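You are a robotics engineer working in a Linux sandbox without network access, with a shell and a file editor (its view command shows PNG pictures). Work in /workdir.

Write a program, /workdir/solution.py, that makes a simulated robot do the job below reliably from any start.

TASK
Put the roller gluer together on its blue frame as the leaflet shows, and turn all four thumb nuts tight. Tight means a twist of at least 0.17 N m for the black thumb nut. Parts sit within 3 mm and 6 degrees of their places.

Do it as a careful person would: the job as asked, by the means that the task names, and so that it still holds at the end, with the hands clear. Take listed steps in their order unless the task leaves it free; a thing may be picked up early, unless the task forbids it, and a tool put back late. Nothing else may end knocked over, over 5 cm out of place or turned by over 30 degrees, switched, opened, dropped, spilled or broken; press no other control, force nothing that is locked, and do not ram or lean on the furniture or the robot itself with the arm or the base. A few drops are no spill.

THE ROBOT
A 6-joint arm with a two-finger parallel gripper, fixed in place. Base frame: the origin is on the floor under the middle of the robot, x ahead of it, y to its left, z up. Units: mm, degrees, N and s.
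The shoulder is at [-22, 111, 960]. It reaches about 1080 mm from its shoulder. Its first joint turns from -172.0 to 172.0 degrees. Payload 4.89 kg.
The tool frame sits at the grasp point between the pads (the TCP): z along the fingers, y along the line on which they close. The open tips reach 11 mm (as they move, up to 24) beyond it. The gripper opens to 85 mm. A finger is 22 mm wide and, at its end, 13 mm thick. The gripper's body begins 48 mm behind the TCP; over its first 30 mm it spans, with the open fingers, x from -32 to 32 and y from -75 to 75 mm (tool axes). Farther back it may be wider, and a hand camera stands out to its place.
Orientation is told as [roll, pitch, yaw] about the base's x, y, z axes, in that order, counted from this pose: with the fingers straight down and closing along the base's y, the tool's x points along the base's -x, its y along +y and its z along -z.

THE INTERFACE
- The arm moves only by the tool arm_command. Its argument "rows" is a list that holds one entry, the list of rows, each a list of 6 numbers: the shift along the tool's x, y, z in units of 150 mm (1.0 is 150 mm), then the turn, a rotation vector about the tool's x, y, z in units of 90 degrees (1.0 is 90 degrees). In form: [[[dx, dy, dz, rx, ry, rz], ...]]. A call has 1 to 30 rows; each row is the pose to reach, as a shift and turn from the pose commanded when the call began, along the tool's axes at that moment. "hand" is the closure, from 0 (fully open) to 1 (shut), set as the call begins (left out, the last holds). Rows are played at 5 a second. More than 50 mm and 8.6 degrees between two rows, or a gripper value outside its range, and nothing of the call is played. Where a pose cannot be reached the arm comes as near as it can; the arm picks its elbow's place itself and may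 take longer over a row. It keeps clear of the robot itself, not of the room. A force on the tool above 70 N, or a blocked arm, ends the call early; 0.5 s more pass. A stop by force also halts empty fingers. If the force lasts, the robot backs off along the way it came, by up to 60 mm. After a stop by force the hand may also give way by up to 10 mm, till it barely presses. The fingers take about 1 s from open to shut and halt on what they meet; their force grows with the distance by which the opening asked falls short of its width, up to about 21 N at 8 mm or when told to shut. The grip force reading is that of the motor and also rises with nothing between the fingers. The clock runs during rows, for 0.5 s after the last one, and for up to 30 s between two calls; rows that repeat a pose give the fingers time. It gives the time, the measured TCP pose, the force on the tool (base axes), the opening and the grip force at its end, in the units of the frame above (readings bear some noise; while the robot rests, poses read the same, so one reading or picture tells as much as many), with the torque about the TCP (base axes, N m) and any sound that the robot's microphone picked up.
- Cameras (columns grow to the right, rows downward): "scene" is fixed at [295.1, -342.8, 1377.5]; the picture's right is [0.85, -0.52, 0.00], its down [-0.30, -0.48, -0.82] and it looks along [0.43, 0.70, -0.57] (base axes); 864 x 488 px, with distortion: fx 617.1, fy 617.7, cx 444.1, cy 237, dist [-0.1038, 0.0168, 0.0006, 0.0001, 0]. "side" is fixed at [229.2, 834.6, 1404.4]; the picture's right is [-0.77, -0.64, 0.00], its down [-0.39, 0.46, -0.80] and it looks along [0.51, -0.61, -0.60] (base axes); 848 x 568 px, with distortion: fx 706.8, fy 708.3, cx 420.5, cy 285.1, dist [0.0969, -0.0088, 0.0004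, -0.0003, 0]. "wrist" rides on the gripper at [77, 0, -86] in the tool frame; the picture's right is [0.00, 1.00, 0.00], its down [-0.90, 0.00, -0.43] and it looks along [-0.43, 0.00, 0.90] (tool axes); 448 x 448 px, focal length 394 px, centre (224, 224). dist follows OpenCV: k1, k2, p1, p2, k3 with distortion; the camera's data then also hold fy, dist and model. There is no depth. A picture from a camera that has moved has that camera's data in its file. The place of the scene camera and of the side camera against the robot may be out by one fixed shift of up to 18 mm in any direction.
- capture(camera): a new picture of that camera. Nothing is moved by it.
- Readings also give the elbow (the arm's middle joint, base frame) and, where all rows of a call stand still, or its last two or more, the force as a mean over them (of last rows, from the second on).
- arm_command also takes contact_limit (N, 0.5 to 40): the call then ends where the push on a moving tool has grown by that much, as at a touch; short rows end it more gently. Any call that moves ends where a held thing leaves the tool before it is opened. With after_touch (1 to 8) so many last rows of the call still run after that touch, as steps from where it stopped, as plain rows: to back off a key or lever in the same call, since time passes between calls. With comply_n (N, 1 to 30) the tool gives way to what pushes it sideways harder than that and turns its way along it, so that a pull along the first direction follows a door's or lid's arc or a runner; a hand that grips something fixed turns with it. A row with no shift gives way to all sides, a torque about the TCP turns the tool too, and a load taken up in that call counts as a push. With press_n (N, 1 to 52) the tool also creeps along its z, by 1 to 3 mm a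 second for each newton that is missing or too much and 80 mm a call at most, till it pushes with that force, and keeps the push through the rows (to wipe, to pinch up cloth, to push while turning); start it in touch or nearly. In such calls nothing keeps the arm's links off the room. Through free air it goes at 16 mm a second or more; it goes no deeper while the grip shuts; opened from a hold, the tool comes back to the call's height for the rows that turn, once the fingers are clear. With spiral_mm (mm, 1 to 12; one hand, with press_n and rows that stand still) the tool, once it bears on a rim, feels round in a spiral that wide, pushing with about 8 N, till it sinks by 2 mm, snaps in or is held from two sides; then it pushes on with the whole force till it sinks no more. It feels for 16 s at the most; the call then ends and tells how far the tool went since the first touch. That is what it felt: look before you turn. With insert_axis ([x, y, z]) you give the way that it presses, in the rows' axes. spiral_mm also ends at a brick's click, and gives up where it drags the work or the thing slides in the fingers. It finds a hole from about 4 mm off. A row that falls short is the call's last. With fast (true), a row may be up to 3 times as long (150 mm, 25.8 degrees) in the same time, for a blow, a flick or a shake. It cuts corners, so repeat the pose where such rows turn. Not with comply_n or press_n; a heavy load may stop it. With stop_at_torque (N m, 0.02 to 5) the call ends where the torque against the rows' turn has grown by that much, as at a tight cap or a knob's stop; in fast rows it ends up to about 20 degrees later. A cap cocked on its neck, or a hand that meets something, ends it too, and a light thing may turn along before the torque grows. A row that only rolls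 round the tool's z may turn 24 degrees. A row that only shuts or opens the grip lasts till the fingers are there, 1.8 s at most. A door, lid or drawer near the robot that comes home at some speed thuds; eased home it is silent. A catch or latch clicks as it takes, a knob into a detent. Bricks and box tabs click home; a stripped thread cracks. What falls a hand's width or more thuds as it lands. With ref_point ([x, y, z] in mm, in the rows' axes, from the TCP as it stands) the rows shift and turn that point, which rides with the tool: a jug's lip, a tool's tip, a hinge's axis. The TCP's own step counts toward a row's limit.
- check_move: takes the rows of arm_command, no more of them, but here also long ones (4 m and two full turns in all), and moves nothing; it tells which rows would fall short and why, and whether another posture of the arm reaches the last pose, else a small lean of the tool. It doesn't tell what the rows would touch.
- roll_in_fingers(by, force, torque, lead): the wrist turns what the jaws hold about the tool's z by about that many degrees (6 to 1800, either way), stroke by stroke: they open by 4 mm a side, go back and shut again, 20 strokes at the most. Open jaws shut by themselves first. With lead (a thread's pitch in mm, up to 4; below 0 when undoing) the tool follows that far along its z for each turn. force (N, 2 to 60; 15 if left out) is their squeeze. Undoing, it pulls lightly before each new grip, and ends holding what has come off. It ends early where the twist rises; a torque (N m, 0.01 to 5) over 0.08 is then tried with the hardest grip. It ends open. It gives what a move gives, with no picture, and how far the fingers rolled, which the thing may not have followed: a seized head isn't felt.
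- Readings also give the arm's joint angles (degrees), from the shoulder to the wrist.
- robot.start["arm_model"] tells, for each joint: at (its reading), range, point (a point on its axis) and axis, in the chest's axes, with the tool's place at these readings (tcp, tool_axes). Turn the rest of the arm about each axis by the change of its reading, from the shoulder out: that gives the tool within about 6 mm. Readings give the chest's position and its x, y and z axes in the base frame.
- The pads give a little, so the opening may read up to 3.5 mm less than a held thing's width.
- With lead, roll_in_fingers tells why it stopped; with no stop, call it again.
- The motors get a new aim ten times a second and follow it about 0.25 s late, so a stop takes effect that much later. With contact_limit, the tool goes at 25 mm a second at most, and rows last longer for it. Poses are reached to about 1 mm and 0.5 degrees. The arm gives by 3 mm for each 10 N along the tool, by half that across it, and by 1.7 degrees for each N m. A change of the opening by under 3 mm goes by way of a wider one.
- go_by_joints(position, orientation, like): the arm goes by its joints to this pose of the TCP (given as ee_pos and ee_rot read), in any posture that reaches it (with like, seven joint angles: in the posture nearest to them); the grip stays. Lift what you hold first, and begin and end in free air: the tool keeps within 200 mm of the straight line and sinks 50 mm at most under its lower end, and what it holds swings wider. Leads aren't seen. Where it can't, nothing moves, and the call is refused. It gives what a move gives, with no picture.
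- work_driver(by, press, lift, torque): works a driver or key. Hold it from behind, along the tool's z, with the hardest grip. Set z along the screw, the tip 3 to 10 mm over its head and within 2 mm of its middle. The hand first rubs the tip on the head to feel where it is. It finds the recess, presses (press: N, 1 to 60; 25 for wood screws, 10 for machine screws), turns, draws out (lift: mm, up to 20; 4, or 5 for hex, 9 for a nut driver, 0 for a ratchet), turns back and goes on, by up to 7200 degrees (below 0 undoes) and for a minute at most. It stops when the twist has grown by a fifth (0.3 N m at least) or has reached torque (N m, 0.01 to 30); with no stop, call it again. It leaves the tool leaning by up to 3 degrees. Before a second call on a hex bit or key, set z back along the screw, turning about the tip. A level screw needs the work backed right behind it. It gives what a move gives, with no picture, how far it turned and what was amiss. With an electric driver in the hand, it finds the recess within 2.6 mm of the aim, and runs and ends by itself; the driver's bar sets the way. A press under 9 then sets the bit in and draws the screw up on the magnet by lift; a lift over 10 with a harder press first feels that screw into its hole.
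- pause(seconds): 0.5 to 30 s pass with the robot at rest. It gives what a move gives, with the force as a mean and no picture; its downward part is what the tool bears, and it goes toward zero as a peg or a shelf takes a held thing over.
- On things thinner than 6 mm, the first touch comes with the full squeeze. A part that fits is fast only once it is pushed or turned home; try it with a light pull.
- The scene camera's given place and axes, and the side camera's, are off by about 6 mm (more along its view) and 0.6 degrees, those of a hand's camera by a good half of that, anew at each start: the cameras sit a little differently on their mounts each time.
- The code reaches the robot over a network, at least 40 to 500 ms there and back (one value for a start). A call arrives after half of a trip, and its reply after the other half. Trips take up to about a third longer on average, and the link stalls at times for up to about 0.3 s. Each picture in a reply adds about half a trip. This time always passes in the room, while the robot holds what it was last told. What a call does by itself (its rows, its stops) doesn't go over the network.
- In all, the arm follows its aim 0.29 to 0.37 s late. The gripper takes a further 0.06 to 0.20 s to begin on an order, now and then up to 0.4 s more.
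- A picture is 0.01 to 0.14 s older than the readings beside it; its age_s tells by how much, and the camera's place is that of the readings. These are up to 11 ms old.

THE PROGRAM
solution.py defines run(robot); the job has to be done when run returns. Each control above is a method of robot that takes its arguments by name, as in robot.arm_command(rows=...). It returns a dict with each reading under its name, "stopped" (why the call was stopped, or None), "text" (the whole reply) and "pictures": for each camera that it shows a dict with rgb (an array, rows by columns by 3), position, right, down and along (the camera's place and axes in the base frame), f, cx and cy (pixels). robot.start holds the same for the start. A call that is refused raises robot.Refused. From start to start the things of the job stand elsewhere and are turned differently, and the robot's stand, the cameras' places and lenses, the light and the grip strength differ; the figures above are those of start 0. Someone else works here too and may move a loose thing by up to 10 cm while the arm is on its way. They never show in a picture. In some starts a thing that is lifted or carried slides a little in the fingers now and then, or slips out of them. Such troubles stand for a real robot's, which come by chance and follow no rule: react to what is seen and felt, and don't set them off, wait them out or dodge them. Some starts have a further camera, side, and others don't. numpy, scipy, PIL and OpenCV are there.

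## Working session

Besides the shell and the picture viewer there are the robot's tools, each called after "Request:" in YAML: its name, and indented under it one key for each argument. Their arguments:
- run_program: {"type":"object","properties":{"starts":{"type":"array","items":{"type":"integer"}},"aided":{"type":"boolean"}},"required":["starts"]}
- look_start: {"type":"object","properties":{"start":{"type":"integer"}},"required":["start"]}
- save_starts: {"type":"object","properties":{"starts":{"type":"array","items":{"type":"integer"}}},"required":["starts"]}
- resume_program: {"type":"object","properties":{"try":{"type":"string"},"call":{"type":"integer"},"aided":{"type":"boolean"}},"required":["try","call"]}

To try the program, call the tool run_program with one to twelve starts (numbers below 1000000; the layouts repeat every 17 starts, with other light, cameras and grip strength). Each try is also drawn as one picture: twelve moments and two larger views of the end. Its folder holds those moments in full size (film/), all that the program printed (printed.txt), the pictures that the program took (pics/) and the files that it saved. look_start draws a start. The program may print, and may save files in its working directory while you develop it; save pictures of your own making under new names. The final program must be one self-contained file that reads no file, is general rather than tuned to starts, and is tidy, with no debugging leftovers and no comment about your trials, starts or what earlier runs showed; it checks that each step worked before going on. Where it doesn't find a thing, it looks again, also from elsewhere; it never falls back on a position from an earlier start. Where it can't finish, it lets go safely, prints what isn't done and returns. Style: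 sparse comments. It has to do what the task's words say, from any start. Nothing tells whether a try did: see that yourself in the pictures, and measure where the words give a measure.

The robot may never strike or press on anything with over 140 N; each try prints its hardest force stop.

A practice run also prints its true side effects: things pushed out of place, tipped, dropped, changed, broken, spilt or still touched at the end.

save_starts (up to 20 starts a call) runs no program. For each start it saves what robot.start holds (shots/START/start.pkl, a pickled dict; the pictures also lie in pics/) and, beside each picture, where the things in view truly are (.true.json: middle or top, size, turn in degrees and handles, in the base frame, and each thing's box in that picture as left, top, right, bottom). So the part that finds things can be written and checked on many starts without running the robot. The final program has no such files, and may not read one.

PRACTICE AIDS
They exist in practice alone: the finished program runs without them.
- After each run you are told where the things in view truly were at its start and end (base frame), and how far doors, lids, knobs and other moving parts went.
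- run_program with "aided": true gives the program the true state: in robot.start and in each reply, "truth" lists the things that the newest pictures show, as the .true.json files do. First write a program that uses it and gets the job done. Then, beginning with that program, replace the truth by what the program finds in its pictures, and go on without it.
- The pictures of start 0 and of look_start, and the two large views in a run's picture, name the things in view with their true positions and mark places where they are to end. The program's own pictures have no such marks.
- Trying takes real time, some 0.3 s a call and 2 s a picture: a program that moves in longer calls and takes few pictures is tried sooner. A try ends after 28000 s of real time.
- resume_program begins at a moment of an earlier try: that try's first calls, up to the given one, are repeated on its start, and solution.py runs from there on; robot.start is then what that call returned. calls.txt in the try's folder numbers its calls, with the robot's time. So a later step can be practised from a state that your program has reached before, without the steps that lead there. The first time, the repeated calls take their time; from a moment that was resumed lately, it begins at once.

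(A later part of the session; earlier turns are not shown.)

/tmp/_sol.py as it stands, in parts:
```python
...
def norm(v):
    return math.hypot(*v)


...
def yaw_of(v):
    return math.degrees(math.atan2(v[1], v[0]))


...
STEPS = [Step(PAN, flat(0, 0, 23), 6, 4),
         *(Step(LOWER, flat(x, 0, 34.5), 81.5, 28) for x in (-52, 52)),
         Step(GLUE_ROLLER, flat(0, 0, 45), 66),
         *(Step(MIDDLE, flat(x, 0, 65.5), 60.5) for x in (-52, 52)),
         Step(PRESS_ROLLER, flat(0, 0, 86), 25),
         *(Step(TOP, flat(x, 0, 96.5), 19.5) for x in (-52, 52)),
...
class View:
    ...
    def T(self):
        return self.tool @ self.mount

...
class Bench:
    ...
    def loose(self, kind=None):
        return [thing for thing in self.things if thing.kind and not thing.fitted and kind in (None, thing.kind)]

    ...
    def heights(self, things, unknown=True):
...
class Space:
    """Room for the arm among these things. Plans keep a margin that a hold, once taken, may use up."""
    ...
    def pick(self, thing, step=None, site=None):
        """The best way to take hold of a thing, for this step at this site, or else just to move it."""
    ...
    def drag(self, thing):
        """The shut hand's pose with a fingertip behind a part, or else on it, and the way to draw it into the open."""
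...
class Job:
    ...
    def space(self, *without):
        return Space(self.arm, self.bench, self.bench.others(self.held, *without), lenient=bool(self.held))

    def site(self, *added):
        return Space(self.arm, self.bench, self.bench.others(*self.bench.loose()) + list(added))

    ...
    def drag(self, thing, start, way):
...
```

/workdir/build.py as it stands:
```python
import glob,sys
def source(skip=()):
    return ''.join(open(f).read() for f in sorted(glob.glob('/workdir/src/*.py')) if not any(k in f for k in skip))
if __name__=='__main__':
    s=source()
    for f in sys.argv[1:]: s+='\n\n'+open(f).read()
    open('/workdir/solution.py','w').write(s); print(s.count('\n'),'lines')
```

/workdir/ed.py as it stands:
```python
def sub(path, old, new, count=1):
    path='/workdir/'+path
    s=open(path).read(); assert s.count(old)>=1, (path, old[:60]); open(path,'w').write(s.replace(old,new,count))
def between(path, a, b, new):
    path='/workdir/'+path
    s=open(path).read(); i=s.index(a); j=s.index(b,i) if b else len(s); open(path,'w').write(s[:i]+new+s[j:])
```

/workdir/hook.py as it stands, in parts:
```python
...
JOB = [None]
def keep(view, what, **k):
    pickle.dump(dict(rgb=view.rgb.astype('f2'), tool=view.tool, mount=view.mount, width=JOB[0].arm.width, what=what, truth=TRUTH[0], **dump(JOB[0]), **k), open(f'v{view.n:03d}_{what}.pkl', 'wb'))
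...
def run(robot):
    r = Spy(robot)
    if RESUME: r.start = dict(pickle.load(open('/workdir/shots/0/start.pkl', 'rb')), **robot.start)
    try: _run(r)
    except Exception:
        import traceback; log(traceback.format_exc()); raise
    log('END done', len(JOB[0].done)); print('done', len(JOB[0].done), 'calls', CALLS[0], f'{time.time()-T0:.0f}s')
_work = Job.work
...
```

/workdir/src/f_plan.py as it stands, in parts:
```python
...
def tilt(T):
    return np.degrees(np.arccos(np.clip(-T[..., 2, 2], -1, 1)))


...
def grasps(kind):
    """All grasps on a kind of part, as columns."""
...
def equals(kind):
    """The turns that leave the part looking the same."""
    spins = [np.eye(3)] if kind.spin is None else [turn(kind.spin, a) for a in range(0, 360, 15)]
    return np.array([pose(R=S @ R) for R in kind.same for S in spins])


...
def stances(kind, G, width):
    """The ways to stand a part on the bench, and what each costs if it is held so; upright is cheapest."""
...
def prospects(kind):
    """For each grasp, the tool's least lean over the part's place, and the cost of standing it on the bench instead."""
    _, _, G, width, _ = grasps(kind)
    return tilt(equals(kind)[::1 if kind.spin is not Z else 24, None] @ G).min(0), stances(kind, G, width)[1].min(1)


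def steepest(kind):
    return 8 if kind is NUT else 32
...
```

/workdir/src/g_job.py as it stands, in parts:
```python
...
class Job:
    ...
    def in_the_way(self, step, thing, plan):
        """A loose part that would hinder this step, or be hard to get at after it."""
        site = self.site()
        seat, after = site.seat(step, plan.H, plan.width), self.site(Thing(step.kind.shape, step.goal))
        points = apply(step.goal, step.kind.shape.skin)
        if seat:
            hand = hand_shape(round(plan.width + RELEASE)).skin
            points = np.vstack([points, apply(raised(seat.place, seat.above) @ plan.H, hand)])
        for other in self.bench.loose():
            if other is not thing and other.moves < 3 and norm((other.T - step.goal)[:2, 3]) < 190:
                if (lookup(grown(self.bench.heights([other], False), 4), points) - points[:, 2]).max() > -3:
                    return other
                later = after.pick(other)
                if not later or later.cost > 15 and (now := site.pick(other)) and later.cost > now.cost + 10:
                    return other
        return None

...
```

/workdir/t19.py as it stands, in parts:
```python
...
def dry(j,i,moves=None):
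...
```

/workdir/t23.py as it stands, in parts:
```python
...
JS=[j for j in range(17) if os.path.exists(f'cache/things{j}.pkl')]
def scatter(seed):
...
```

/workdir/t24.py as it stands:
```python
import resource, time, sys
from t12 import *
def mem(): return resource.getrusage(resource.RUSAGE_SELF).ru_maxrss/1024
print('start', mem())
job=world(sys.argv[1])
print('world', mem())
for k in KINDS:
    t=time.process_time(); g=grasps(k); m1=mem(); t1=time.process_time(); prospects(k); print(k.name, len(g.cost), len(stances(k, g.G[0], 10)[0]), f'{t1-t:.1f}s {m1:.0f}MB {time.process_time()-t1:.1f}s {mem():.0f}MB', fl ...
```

```bash
cd /workdir; cat src/d_vision.py; cat t23.py t19.py
```

```text
# ---------------------------------------------------------------- seeing

GIVEN_MOUNT = pose((76.8, 0, -86.13), turn((-19.98, -19.98, 88.39), 1))
BENCH_GREEN = np.array([100.0, 121.0, 96.0])
# Each paint's weight, its mean redness, yellowness and brightness, and the lower triangle of its scatter.
PALETTE = [
    ("bench", 11.27, (-5.5, 3.8, 59.3), (0.5, 0.0, 0.5, -0.2, 0.0, 0.8)),
    ("bench", 0.73, (-5.0, 3.7, 55.2), (1.1, 0.1, 0.8, 0.0, -0.1, 1.7)),
    ("blue", 0.98, (-5.2, -7.9, 52.9), (2.3, 2.0, 1.7, -0.3, -0.1, 2.4)),
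    ("blue", 3.02, (-4.4, -7.3, 58.4), (2.4, 2.7, 1.5, 1.1, 0.3, 2.6)),
    ("wood", 2.32, (10.8, 15.5, 60.7), (1.7, 1.1, 1.4, -0.4, 0.1, 2.0)),
    ("wood", 0.68, (9.6, 15.6, 54.3), (3.1, 2.2, 1.5, 0.7, 0.1, 2.0)),
    ("pale", 0.02, (-1.5, 3.3, 56.2), (2.0, 0.1, 1.7, 0.5, 0.0, 1.7)),
    ("pale", 0.72, (1.1, 3.9, 60.0), (1.6, 1.3, 1.6, 0.2, -0.2, 2.7)),
    ("pale", 0.47, (1.3, 4.0, 64.9), (1.4, 1.2, 1.9, -0.1, 0.2, 1.5)),
    ("pale", 0.28, (-0.8, -0.2, 65.9), (1.5, 1.3, 1.9, 0.6, 0.0, 1.3)),
    ("black", 0.2, (1.0, 2.9, 48.7), (2.0, 1.4, 2.0, 0.1, 0.5, 2.0)),
    ("black", 0.8, (1.6, 2.6, 55.2), (1.2, 0.5, 1.2, 1.0, 0.4, 3.0)),
    ("brass", 0.6, (10.8, 27.5, 58.0), (2.5, 2.0, 2.1, -1.2, 0.3, 2.7)),
    ("brass", 0.24, (4.5, 21.6, 52.5), (3.0, 1.1, 4.3, 0.8, -0.3, 1.8)),
    ("brass", 0.16, (0.7, 8.7, 64.5), (2.6, 5.8, 5.0, -0.7, -0.3, 1.7)),
    ("yellow", 0.28, (8.9, 32.0, 57.3), (2.3, 1.5, 2.9, -1.0, 1.1, 2.5)),
    ("yellow", 0.72, (4.9, 27.1, 63.4), (3.1, 3.7, 2.8, -0.5, 0.0, 1.1)),
    ("orange", 1.0, (22.7, 24.6, 58.0), (5.1, 5.3, 3.0, -0.9, 0.1, 3.4)),
    ("red", 1.0, (33.7, 19.3, 57.3), (6.7, 3.4, 1.1, -0.3, -1.1, 3.7)),
    ("green", 1.0, (-18.5, 10.6, 57.0), (2.6, -0.7, 1.1, 0.2, 0.1, 2.3)),
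    ("purple", 1.0, (10.4, -10.0, 59.9), (1.8, -1.3, 1.5, -0.1, 1.0, 2.4)),
]
PAINTS = list(dict.fromkeys(paint for paint, *_ in PALETTE))


def sample(image, uv, how=cv2.INTER_LINEAR):
    flat_uv = uv.reshape(len(uv), -1, 2).astype(np.float32)
    found = cv2.remap(image, flat_uv[..., 0], flat_uv[..., 1], how, borderMode=cv2.BORDER_REPLICATE)
    return found.reshape(uv.shape[:-1] + image.shape[2:])


def balanced(rgb):
    """The picture with its colours scaled so that the bench, where it does not shine, has its usual green."""
    for _ in range(3):
        pixels = rgb[::3, ::3].reshape(-1, 3)
        r, g, b = np.log(pixels + 2).T
        greenish = (g - r > 0.04) & (g - b > 0.02) & (g - r < 0.45)
        if greenish.sum() > 100:
            rgb = rgb * (BENCH_GREEN / np.median(pixels[greenish & (g - r >= np.median((g - r)[greenish]))], 0))
    return rgb.astype(np.float32)


def features(rgb):
    r, g, b = np.moveaxis(np.clip(rgb, 0, 255), -1, 0)
    total = r + g + b + 60
    return np.array([100 * (r - g) / total, 100 * ((r + g) / 2 - b) / total, 10 * np.log(total)])


def sheen(colour):
    """How the bench's colour strays from the usual one across the picture, as a smooth surface."""
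    small = colour[:, 4::8, 4::8] - features(BENCH_GREEN)[:, None, None]
    v, u = np.meshgrid(*(np.linspace(-1, 1, n) for n in small.shape[1:]), indexing="ij")
    terms = np.array([(u ** i * v ** j).ravel() for i in range(5) for j in range(5 - i)]).T
    stray = small.reshape(3, -1).T
    fit = np.zeros_like(stray)
    for scale in (1.5, 1.2, 1.0, 0.8, 0.8):
        weight = np.exp(-(((stray - fit) / (scale, 0.8 * scale, 1.5 * scale)) ** 2).sum(1) / 2)[:, None]
        normal = terms.T @ (weight * terms) + 3 * np.eye(terms.shape[1])
        fit = terms @ np.linalg.solve(normal, terms.T @ (weight * stray))
    fit = np.clip(fit, (-2, -2, -3), (3.6, 2, 3)).T.reshape(small.shape).astype(np.float32)
    return np.array([cv2.resize(plane, colour.shape[:0:-1]) for plane in fit])


class View:
    """A picture and its camera. A hand camera's view follows later changes to its mount."""

    def __init__(self, picture, origin, mount=None, width=85.0):
        self.f = np.array([picture["f"], picture.get("fy", picture["f"])])
        self.centre = np.array([picture["cx"], picture["cy"]]) - 0.5
        rgb = picture["rgb"]
        if "dist" in picture:
            K = np.array([[self.f[0], 0, self.centre[0]], [0, self.f[1], self.centre[1]], [0, 0, 1]])
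            rgb = cv2.undistort(rgb, K, np.array(picture["dist"], float))
        self.rgb = balanced(cv2.GaussianBlur(rgb.astype(np.float32), (0, 0), 0.6))
        self.size = np.array(rgb.shape[1::-1])
        axes = np.column_stack([picture[k] for k in ("right", "down", "along")])
        self.tool = origin @ pose(picture["position"], Rotation.from_matrix(axes).as_matrix()) @ inv(GIVEN_MOUNT)
        self.mount = GIVEN_MOUNT if mount is None else mount
        self.fingers = None if mount is None else hand_shape(round(width), False)

    @property
    def T(self):
        return self.tool @ self.mount

    @property
    def eye(self):
        return self.T[:3, 3]

    def likeness(self):
        """For each paint and pixel, from 0 to 1, how well the paint could explain the pixel."""
        colour = features(self.rgb)
        colour, matt = colour.reshape(3, -1), (colour - sheen(colour)).reshape(3, -1)
        density = np.zeros((len(PAINTS), colour.shape[1]), np.float32)
        for paint, weight, mean, lower in PALETTE:
            L = np.zeros((3, 3), np.float32)
            L[np.tril_indices(3)] = lower
            z = np.linalg.inv(L) @ ((matt if paint == "bench" else colour) - np.float32(mean)[:, None])
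            density[PAINTS.index(paint)] += weight * (1 + (z * z).sum(0) / 6) ** -4.5 / L.diagonal().prod()
        return (density / (0.8 * density + 0.2 * density.sum(0) + 1e-6)).reshape(-1, *self.rgb.shape[:2])

    def project(self, p):
        q = apply(inv(self.T), p)
        return q[..., :2] / np.maximum(q[..., 2:], 1) * self.f + self.centre

    def rays(self, uv):
        d = np.concatenate([(uv - self.centre) / self.f, np.ones_like(uv[..., :1])], -1) @ self.T[:3, :3].T
        return d / np.linalg.norm(d, axis=-1, keepdims=True)

    def at_height(self, uv, z):
        d = self.rays(np.asarray(uv, float))
        return self.eye + d * (z - self.eye[2]) / np.minimum(d[..., 2:], -0.05)

    def shows(self, p, others=(), border=3):
        uv = self.project(p)
        shown = ((uv > border) & (uv < self.size - 1 - border)).all(1)
        if not shown.any():
            return shown
        eye, middle = self.eye, p[shown].mean(0)
        way, spread = unit(middle - eye), np.linalg.norm(p[shown] - middle, axis=1).max()
        for thing in [Thing(self.fingers, self.tool), *others] if self.fingers else others:
            to = thing.T[:3, 3] - eye
            if to @ to - (to @ way) ** 2 < (thing.shape.radius + spread) ** 2 and shown.any():
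                shown[shown] = ~thing.hides(eye, p[shown])
        return shown

    def nearest_edges(self, uv, n, reach):
        """For each pixel, the way along n to the likeliest edge within reach, and that edge's contrast."""
        step = 0.25 if reach < 3 else 0.5
        half = round(0.75 / step + 0.1)
        s = np.arange(-reach - 1, reach + 1.01, step)
        line, along = uv[:, None] + s[:, None] * n[:, None], (n[:, ::-1] * [1, -1])[:, None]
        profile = sum(sample(self.rgb, line + k * along, cv2.INTER_CUBIC) for k in (-1, 0, 1)) / 3
        g, s = np.linalg.norm(profile[:, 2 * half:] - profile[:, :-2 * half], axis=2), s[half:-half]
        a, b, c = g[:, :-2], g[:, 1:-1], g[:, 2:]
        peaks = b * (b >= a) * (b >= c)
        i, j = np.arange(len(g)), (np.minimum(peaks, 40) ** 0.5 * np.exp(-(s[1:-1] / reach) ** 2)).argmax(1)
        a, b, c = a[i, j], b[i, j], c[i, j]
        return s[j + 1] + step * np.clip(0.5 * (a - c) / np.minimum(a - 2 * b + c, -1e-6), -1, 1), peaks[i, j]


class Edges:
    """How far a shape's edges lie from those in a view, and how that changes with its pose and the camera's."""

    def __init__(self, view, shape, T, reach, others=()):
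        p, t, _ = shape.seen_edges(apply(inv(T), view.eye))
        p, t = apply(T, p), t @ T[:3, :3].T
        uv = view.project(p)
        along = view.project(p + t) - uv
        length = np.linalg.norm(along, axis=1)
        keep = view.shows(p, others) & (length > 0.35 * view.f[0] / norm(T[:3, 3] - view.eye))
        p, uv, n = p[keep], uv[keep], (along[keep] / length[keep, None])[:, ::-1] * [1, -1]
        self.count = len(p)
        self.off, contrast = view.nearest_edges(uv, n, reach) if len(p) else np.zeros((2, 0))
        self.weight = np.clip(contrast / 30, 0, 1) ** 2 * (contrast > 7)
        self.found = int(((contrast > 9) & (np.abs(self.off) < 1.2)).sum())
        q = apply(inv(view.T), p)
        g = np.column_stack([n, -(n * q[:, :2]).sum(1) / q[:, 2]]) * view.f[0] / q[:, 2:]
        outer = g @ view.T[:3, :3].T
        self.by_pose = np.column_stack([outer, np.radians(np.cross(p - T[:3, 3], outer))])
        self.by_camera = -np.column_stack([g, np.radians(np.cross(q, g))])


def solve(J, off, weight, scale, prior, drift):
    """A robust least-squares step; prior is the information that pulls the earlier drift back."""
    step = np.zeros(J.shape[1])
    for _ in range(5):
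        w = weight / (1 + ((off - J @ step) / scale) ** 2)
        step = np.linalg.solve(J.T @ (J * w[:, None]) + prior, J.T @ (w * off) - prior @ drift)
    return step


def leeway(shift, swing, axes=np.eye(3)):
    """How far a pose may be out, along and about the given axes."""
    return np.kron(np.eye(2), axes) * np.r_[np.broadcast_to(shift, 3), np.broadcast_to(swing, 3)]


def refine(shape, T, views, spread, others=(), reaches=(4, 3, 2, 1.5)):
    """Fits a pose to edges; also returns how many edge points were found and how many looked for."""
    prior, drift = np.linalg.inv(spread @ spread.T + 1e-4 * np.eye(6)), np.zeros(6)
    for reach in reaches:
        seen = [Edges(view, shape, T, reach, others) for view in views]
        J, off, weight = map(np.concatenate, zip(*((e.by_pose, e.off, e.weight) for e in seen)))
        step = solve(J, off, weight, max(0.4, reach / 4), prior, drift)
        T, drift = nudged(T, step), drift + step
    return T, sum(e.found for e in seen), sum(e.count for e in seen)


def calibrate(mount, F, views, reaches):
    """Corrects the camera's mount from views of the frame; returns the frame's pose and the share of edges found."""
    prior = np.diag(np.array([9, 9, 9, 0.01, 0.01, 9, 5, 5, 5, 1, 1, 1]) ** -2.0)
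    for reach in reaches:
        seen = [Edges(view, FRAME, F, reach) for view in views]
        J, K, off, weight = map(np.concatenate, zip(*((e.by_pose, e.by_camera, e.off, e.weight) for e in seen)))
        step = solve(np.hstack([J, K]), off, weight, max(0.4, reach / 4), prior, np.zeros(12))
        F = nudged(F, step[:6])
        mount[:] = mount @ pose(step[6:9], turn(step[9:], 1))
    return F, sum(e.found for e in seen) / max(sum(e.count for e in seen), 1)


class Stencil:
    """The points of a shape that a view shows, with a halo round them, to score nearby poses by colour."""

    def __init__(self, view, shape, T, others=(), cells=26):
        self.view = view
        uv = np.clip(view.project(apply(T, shape.corners)), -100, view.size + 100)
        pitch = max(1.0, math.sqrt(np.prod(np.ptp(uv, axis=0))) / cells)
        halo = max(4.5, 1.5 * pitch)
        axes = [np.arange(a - halo, b + halo, pitch) for a, b in zip(uv.min(0), uv.max(0))]
        o, d = apply(inv(T), view.eye), view.rays(np.stack(np.meshgrid(*axes), -1)) @ T[:3, :3]
        depth, solid = shape.cast(o, d)
        away, nearest = ndimage.distance_transform_edt(~np.isfinite(depth), return_indices=True)
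        depth, solid = depth[tuple(nearest)], solid[tuple(nearest)]
        keep = ((away == 0) | (away * pitch >= 2) & (away * pitch <= halo)) & np.isfinite(depth)
        points, inside, solid = o + d[keep] * depth[keep, None], away[keep] == 0, solid[keep]
        shown = view.shows(apply(T, points), others, border=1)
        self.share = (shown & inside).sum() / max(inside.sum(), 1)
        self.points, self.inside = points[shown], inside[shown]
        self.paints = np.array([PAINTS.index(s.paint) for s in shape.solids])[solid[shown]]
        self.weights = np.where(self.inside, 1 / max(self.inside.sum(), 1), -1 / max((~self.inside).sum(), 1))

    def values(self, poses, paints):
        view, M = self.view, (inv(self.view.T) @ poses).astype(np.float32)
        x, y, z = (M[:, :3, :3] @ self.points.T.astype(np.float32) + M[:, :3, 3:]).transpose(1, 0, 2)
        u, v = (np.clip((w / z * float(view.f[i]) + float(view.centre[i] + 0.5)).astype(int), 0, view.size[i] - 1)
                for i, w in enumerate((x, y)))
        return view.likeness.take((paints * view.size[1] + v) * view.size[0] + u)

    def score(self, poses):
        return self.values(poses, self.paints) @ self.weights

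    def ground(self, T, others):
        """For each point of the halo, whether it shows the bench or a known thing."""
        halo = apply(T, self.points[~self.inside])
        known = ~self.view.shows(self.view.eye + 3 * (halo - self.view.eye), others, border=0)
        return known | (self.values(T[None], 0)[0, ~self.inside] > 0.3)


def scattered(T, d):
    poses = np.tile(T, (len(d), 1, 1))
    poses[:, :3, :3] = Rotation.from_rotvec(d[:, 3:], degrees=True).as_matrix() @ T[:3, :3]
    poses[:, :3, 3] += d[:, :3]
    return poses


def colour_score(stencils, poses):
    return sum(s.share * s.score(poses) for s in stencils) / max(sum(s.share for s in stencils), 0.3)


def search(shape, T, views, spread, others=(), rounds=3):
    """Fits a pose by colour, from further off than edges allow."""
    rng = np.random.default_rng(0)
    for _ in range(rounds):
        stencils = [Stencil(view, shape, T, others) for view in views]
        mean, width = np.zeros(spread.shape[1]), 1.0
        for _ in range(3):
            d = mean + width * rng.normal(size=(90, len(mean)))
            d[0] = mean
            scores = colour_score(stencils, scattered(T, d @ spread.T))
            best = d[np.argsort(-scores)[:10]]
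            mean, width = best.mean(0), best.std(0) + 0.15 * width
        T, spread = nudged(T, spread @ mean), 0.5 * spread
    return T, scores.max()


def scan(shape, view, poses, reach, others=()):
    """Slides each pose about by up to reach, and returns them with their scores, best first."""
    steps = np.linspace(-reach, reach, 9)
    d = np.array([(x, y, 0, 0, 0, 0) for x in steps for y in steps])
    found = []
    for T in poses:
        moved = scattered(T, d)
        scores = colour_score([Stencil(view, shape, T, others, cells=20)], moved)
        found.append((scores.max(), moved[scores.argmax()]))
    return sorted(found, key=lambda item: -item[0])


def blobs(view, paint, radius, height):
    """Places at this height where the view shows a patch of the paint of about this radius, each with its contrast."""
    small = [cv2.resize(view.likeness[PAINTS.index(p)], None, fx=0.25, fy=0.25, interpolation=cv2.INTER_AREA)
             for p in (paint, "bench", "blue", "wood")]
    r = 0.25 * radius * view.f[0] / norm(view.at_height(view.centre, height) - view.eye)
    response = cv2.GaussianBlur(small[0], (0, 0), 0.6 * r) - cv2.GaussianBlur(small[0], (0, 0), 1.5 * r)
    response *= 0.2 + cv2.GaussianBlur(np.minimum(sum(small[1:]), 1), (0, 0), 1.5 * r)
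    v, u = np.nonzero((response == ndimage.maximum_filter(response, 2 * round(r / 2) + 3)) & (response > 0.06))
    return list(zip(response[v, u], view.at_height(np.column_stack([u, v]) * 4 + 1.5, height)))
# planning dry run on random layouts: t23.py from to
from t19 import *
JS=[j for j in range(17) if os.path.exists(f'cache/things{j}.pkl')]
def scatter(seed):
    rng=np.random.default_rng(seed)
    def moves(job):
        B=job.bench
        for t in B.loose():
            m=cv2.dilate((B.heights([t],False)>0).astype('u1'),np.ones((41,41)))[::COARSE,::COARSE]>0
            B.bare|=m; B.covered&=~m
        parts=sorted([t for t in B.loose() if t.kind.spin is not X],key=lambda t:-t.shape.radius)
        B.things=B.others(*parts)
        for t in parts:
            for n in range(3000):
                x,y=rng.uniform((-275,-160),(240,250))
                if t.kind is BRIDGE: x,y=rng.uniform((140,10),(225,195))
                t.T=t.kind.resting(turn(Z,rng.uniform(0,360) if t.kind is not BRIDGE else rng.normal(85,12)),x,y)
                p=apply(t.T,t.shape.skin)
                if p[:,1].min()<-176 or p[:,1].max()>272: continue
                near=[o for o in B.things if norm((o.T-t.T)[:3,3])<o.shape.radius+t.shape.radius+20]
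                if all(min(apart(t,o),apart(o,t))>(3 if o.shape is FRAME else 15) for o in near) and lookup(B.heights(B.things,False),p).max()==0: break
            B.things.append(t)
    return moves
if __name__=='__main__':
  for seed in range(int(sys.argv[1]),int(sys.argv[2])):
    rng=np.random.default_rng(seed+999); j=int(rng.choice(JS)); i=int(rng.choice(JS)); t=time.time()
    try: out=dry(j,i,scatter(seed))
    except Exception: import traceback; out=traceback.format_exc()
    print(seed,j,i,[o for o in out if not o.split(':')[0].isdigit() or 'SHOVE' in o or 'aside' in o or int(o.split(' c')[-1].split()[0])>50] if isinstance(out,list) else out,round(time.time()-t),flush=True)
# planning dry run on cached layouts: t19.py "[(arrangement, frame pose), ...]"
from sv2 import *
import sys
class Fake:
    def __init__(s,st): s.start=st
def dry(j,i,moves=None):
    th=pickle.load(open(f'cache/things{j}.pkl','rb')); V,_=setup(j)
    job=Job(Fake(ld.start(i))); B=job.bench; arm=job.arm
    B.things+=[Thing(KN[n].shape if n else CRADLE,T,KN.get(n)) for n,T in th[1:]]
    for v in V: B.chart(v)
    if moves: moves(job)
    arm.rebase(pickle.load(open(f'cache/{i}.pkl','rb'))[0]); out=[]
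    def take(thing,plan,*p):
        if plan.cost>40 and job.draw_out(thing): return None
        job.held,job.hold,job.grip_width=thing,inv(plan.H),plan.width; arm.reading=inv(arm.origin)@thing.T@plan.G
        if plan.cost>22 or not plan.direct: out.append(f'{len(job.done)+1}:{thing.kind.name.split(" ",1)[1]} c{plan.cost:.0f} w{plan.width:.0f} t{tilt(thing.T@plan.G):.0f}'+('' if plan.direct else '>aside'))
        return plan
    def lay_down():
        t=job.held; P=job.parking(); t.T=rested(t.kind,raised(P,-apply(P,t.shape.skin)[:,2].min())); t.moves+=1; job.held=None
    def shove(thing,T,way): out.append(f'{len(job.done)+1}:SHOVE {thing.kind.name} {way[:2]} t{tilt(T):.0f} z{apply(T,hand_shape(1).skin)[:,2].min():.1f}'); thing.T=shifted(thing.T,36*way)
    job.take,job.lay_down,job.drag=take,lay_down,shove
    try:
        for n,step in enumerate(STEPS):
            for _ in range(8):
                job.fetch(step)
                if job.held:
                    if not job.space().seat(step,inv(job.hold),job.grip_width+1): out.append('NOSEAT'); lay_down(); continue
                    job.held.T,job.held.fitted,job.held=step.goal,True,None; job.done.append(step); break
            else: raise Unfinished('LOOP')
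    except Unfinished as e: out.append('FAIL '+str(e))
    return out
if __name__=='__main__':
    for j,i in eval(sys.argv[1]):
        if os.path.exists(f'cache/things{j}.pkl'): t=time.time(); print(j,i,dry(j,i),round(time.time()-t),flush=True)
```

```bash
cd /workdir; cat > e1.py <<'EOF'
from ed import *
sub('src/f_plan.py', '''    _, _, G, width, _ = grasps(kind)
    return tilt(equals(kind)[::1 if kind.spin is not Z else 24, None] @ G).min(0), stances(kind, G, width)[1].min(1)
''', '''    _, _, G, width, _ = grasps(kind)
    batches = np.array_split(np.arange(len(G)), len(G) // 1000 + 1)
    lean = [tilt(equals(kind)[::1 if kind.spin is not Z else 24, None] @ G[i]).min(0) for i in batches]
    return np.concatenate(lean), np.concatenate([stances(kind, G[i], width[i])[1].min(1) for i in batches])
''')
sub('hook.py', '''print('done', len(JOB[0].done), 'calls', CALLS[0], f'{time.time()-T0:.0f}s')''', '''import resource; print('done', len(JOB[0].done), 'calls', CALLS[0], f'{time.time()-T0:.0f}s', 'MB', resource.getrusage(resource.RUSAGE_SELF).ru_maxrss // 1024, 'cpu', round(time.process_time()))''')
EOF
python e1.py; OMP_NUM_THREADS=1 python t24.py 027_start23; cat > t25.py <<'EOF'
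import resource
from t19 import *
for j,i in [(6,6),(3,3)]:
    if os.path.exists(f'cache/things{j}.pkl'):
        t=time.process_time(); print(j,i,dry(j,i),round(time.process_time()-t), resource.getrusage(resource.RUSAGE_SELF).ru_maxrss/1024,flush=True)
EOF
OMP_NUM_THREADS=1 python t25.py; ls cache/things*
```

```text
start 84.78515625
world 88.46875
green press roller 103224 48 4.1s 194MB 7.1s 194MB
brass glue roller 99624 24 3.5s 221MB 2.3s 221MB
orange glue pan 30552 12 5.1s 221MB 0.1s 221MB
purple guide bar 23736 12 3.0s 221MB 0.1s 221MB
red top bearing 19848 12 2.4s 221MB 0.1s 221MB
yellow rubber buffer 60336 144 1.9s 229MB 10.2s 229MB
brass lower bearing 19848 12 2.3s 229MB 0.1s 229MB
silver bridge plate 14084 12 1.4s 229MB 0.0s 229MB
cream feed plate 5600 4 0.6s 229MB 0.0s 229MB
white middle bearing 20816 20 2.1s 229MB 0.1s 229MB
black thumb nut 62832 96 1.5s 266MB 4.0s 266MB
3 3 ['1:glue pan c55 w44 t15>aside', '10:rubber buffer c6 w18 t0>aside'] 79 449.90625
cache/things0.pkl
cache/things1.pkl
cache/things10.pkl
cache/things11.pkl
cache/things12.pkl
cache/things13.pkl
cache/things14.pkl
cache/things15.pkl
cache/things16.pkl
cache/things2.pkl
cache/things3.pkl
cache/things4.pkl
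cache/things5.pkl
cache/things7.pkl
cache/things8.pkl
cache/things9.pkl
```

```bash
cd /workdir; cat > t26.py <<'EOF'
from t23 import *
from PIL import Image
import t19
ims=[]
for seed in eval(sys.argv[1]):
    rng=np.random.default_rng(seed+999); j=int(rng.choice(JS)); i=int(rng.choice(JS)); keep=[]
    mv=scatter(seed)
    def moves(job): mv(job); keep.append(job)
    out=dry(j,i,moves); job=keep[0]; B=job.bench; print(seed,j,i,out, job.arm.shoulder)
    H=B.heights(B.things); im=np.clip(40+H*2.5,0,255).astype('u1'); im=np.dstack([im]*3)
    step=STEPS[min(len(job.done),17)]
    for t in B.loose(step.kind):
        im[B.heights([t],False)>0]=(255,0,0); print('  ',t.kind.name,t.T[:3,3],yaw_of(t.T[:3,0]),'dist',norm((t.T[:3,3]-job.arm.shoulder)[:2]), 'alone', bool(Space(job.arm,B,[]).pick(t)), 'site', bool(job.site().pick(t)), 'drag', job.space(t).drag(t) is not None)
    im=np.ascontiguousarray(im.transpose(1,0,2)[::-1][150:750,150:850]); ims.append(im)
Image.fromarray(np.vstack([np.hstack(ims[:2]),np.hstack(ims[2:4])])).save('dry_fail.png')
EOF
OMP_NUM_THREADS=1 python t26.py '[15,16,32,37]'
```

```text
15 10 7 ['1:glue pan c38 w70 t5', '4:glue roller c28 w17 t2', '7:press roller c43 w44 t0', '9:top bearing c38 w19 t30', 'FAIL the cream feed plate cannot be gripped'] [ 304.3  -665.11  219.06]
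   cream feed plate [-265.56  204.57    5.  ] 140.3130540059689 dist 1039.7456899912042 alone False site False drag False
16 10 5 ['1:glue pan c47 w44 t0>aside', '4:glue roller c28 w17 t2', '7:press roller c43 w44 t0', '11:rubber buffer c56 w18 t10', '12:rubber buffer c59 w18 t15', 'FAIL the cream feed plate cannot be gripped'] [ 206.15 -665.27  219.59]
   cream feed plate [-263.85  198.6     5.  ] -52.542168650300816 dist 983.443970585522 alone False site False drag False
32 15 12 ['1:feed plate c22 w58 t25>aside', 'FAIL the orange glue pan cannot be gripped'] [ 354.85 -715.77  219.33]
   orange glue pan [-213.59  230.75   12.  ] 121.07968884216764 dist 1104.0885502164783 alone False site False drag False
37 7 4 ['1:glue pan c36 w70 t5', '7:press roller c42 w44 t0', '17:thumb nut c78 w24 t30>aside', 'FAIL the black thumb nut cannot be gripped'] [ 304.55 -665.58  219.56]
   black thumb nut [-220.58  241.68    8.  ] -75.99733945795673 dist 1048.284631522935 alone True site False drag False
```

View /workdir/dry_fail.png

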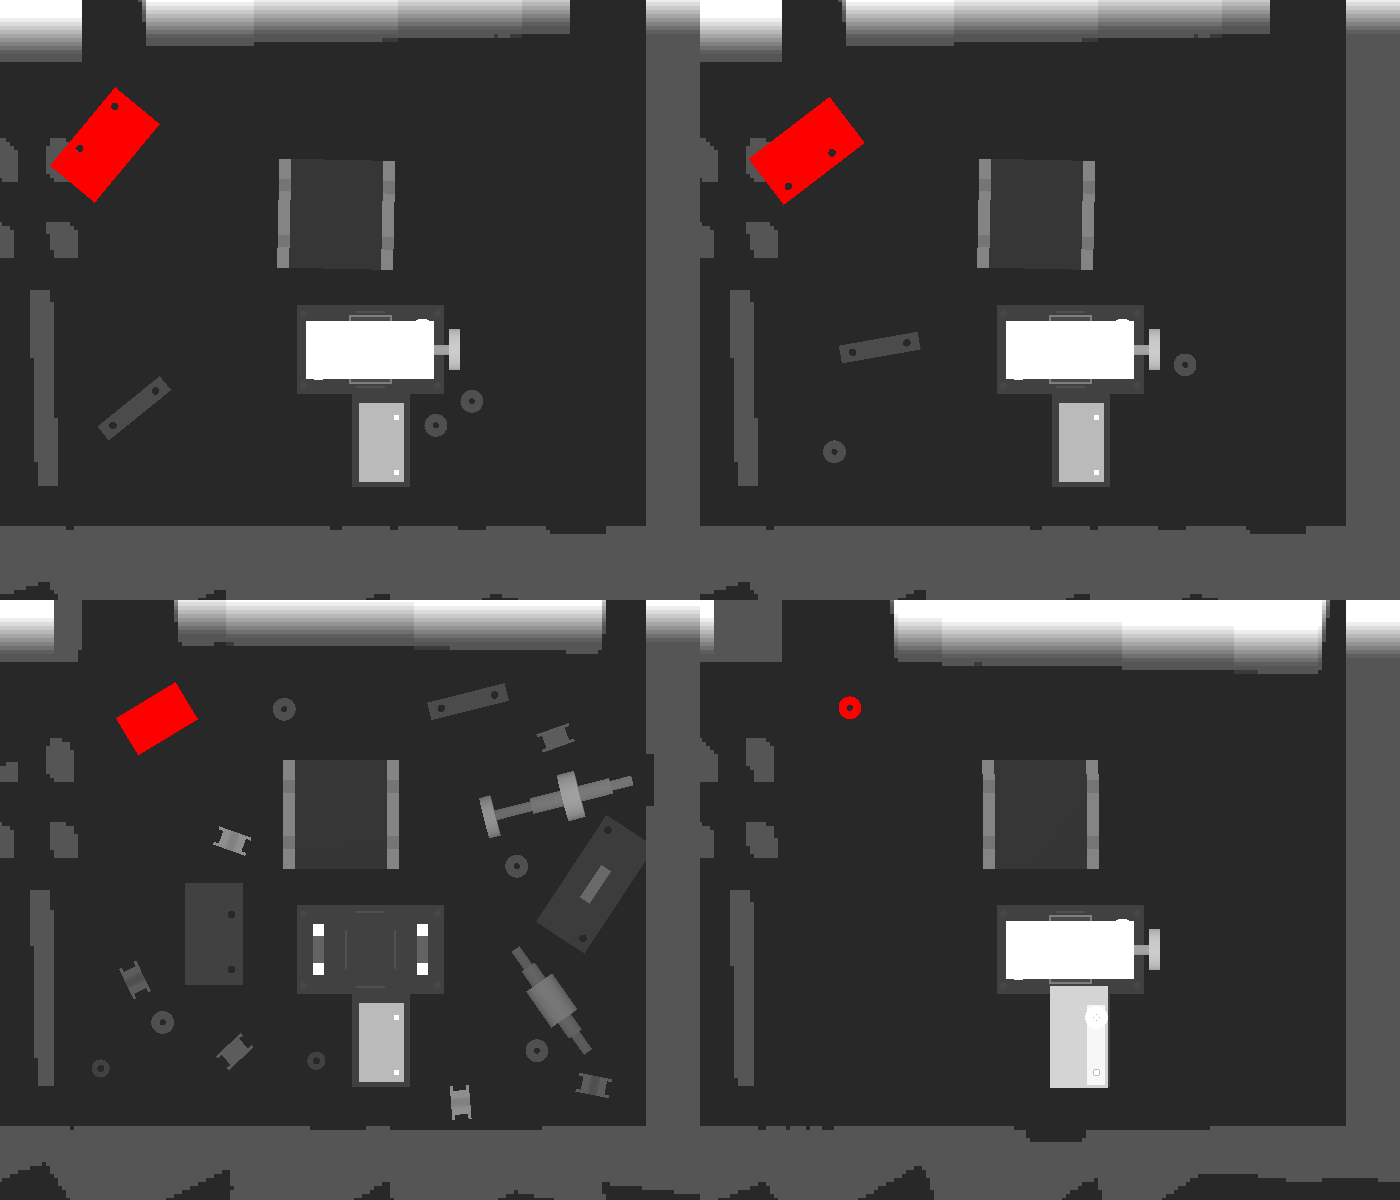

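```bash
cd /workdir; cat > e1.py <<'EOF'
from ed import *
sub('src/g_job.py', '''            if other is not thing and other.moves < 3 and norm((other.T - step.goal)[:2, 3]) < 190:
''', '''            near, far = norm((other.T - step.goal)[:2, 3]) < 190, norm(other.T[:2, 3] - self.arm.shoulder[:2]) > 950
            if other is not thing and other.moves < 3 and (near or far and site.pick(other)):
''')
EOF
python e1.py; cat > t27.py <<'EOF'
from t23 import *
for seed in eval(sys.argv[1]):
    rng=np.random.default_rng(seed+999); j=int(rng.choice(JS)); i=int(rng.choice(JS)); t=time.time()
    print(seed,j,i,dry(j,i,scatter(seed)),round(time.time()-t),flush=True)
EOF
OMP_NUM_THREADS=1 python t27.py '[37,19,21]' & OMP_NUM_THREADS=1 python t19.py '[(3,3),(4,4),(5,5),(7,7),(12,12),(10,10)]'; wait
```

```text
3 3 ['1:glue pan c55 w44 t15>aside', '10:rubber buffer c6 w18 t0>aside'] 73
4 4 ['3:lower bearing c30 w19 t25', '4:glue roller c35 w48 t19', '7:press roller c43 w44 t0', '12:rubber buffer c34 w18 t10'] 24
5 5 ['1:glue pan c58 w44 t20>aside', '3:lower bearing c27 w19 t15'] 32
7 7 ['1:glue pan c61 w70 t30>aside', '6:middle bearing c31 w19 t30', '7:press roller c42 w44 t0'] 51
12 12 ['1:glue pan c115 w3 t32>aside', '1:glue roller c11 w17 t2>aside', '3:lower bearing c33 w19 t25', '6:middle bearing c54 w34 t15>aside', '7:press roller c46 w44 t0', '9:top bearing c54 w34 t15>aside', '12:rubber buffer c60 w18 t25', '16:guide bar c51 w18 t25'] 125
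37 7 4 ['1:glue pan c36 w70 t5', '7:press roller c42 w44 t0', '13:thumb nut c49 w24 t35>aside', '18:thumb nut c71 w24 t30>aside'] 331
10 10 ['4:glue roller c28 w17 t2', '6:middle bearing c61 w34 t20>aside', '7:press roller c43 w44 t0', '12:rubber buffer c24 w18 t0', '16:guide bar c68 w80 t20>aside'] 65
19 15 10 ['3:lower bearing c28 w19 t15', '18:thumb nut c74 w24 t30>aside'] 176
21 14 10 ['1:glue pan c27 w70 t5', '3:lower bearing c81 w34 t40>aside', '4:glue roller c28 w17 t2', '12:rubber buffer c62 w18 t25'] 67
```

```bash
cd /workdir; python build.py hook.py; awk 'length>120' src/*.py | wc -l; ps aux | grep -c 't2[0-9].py'; df -h /workdir | tail -1
```

```text
2001 lines
0
0
/dev/vda        252G  4.9G   77G   7% /
```

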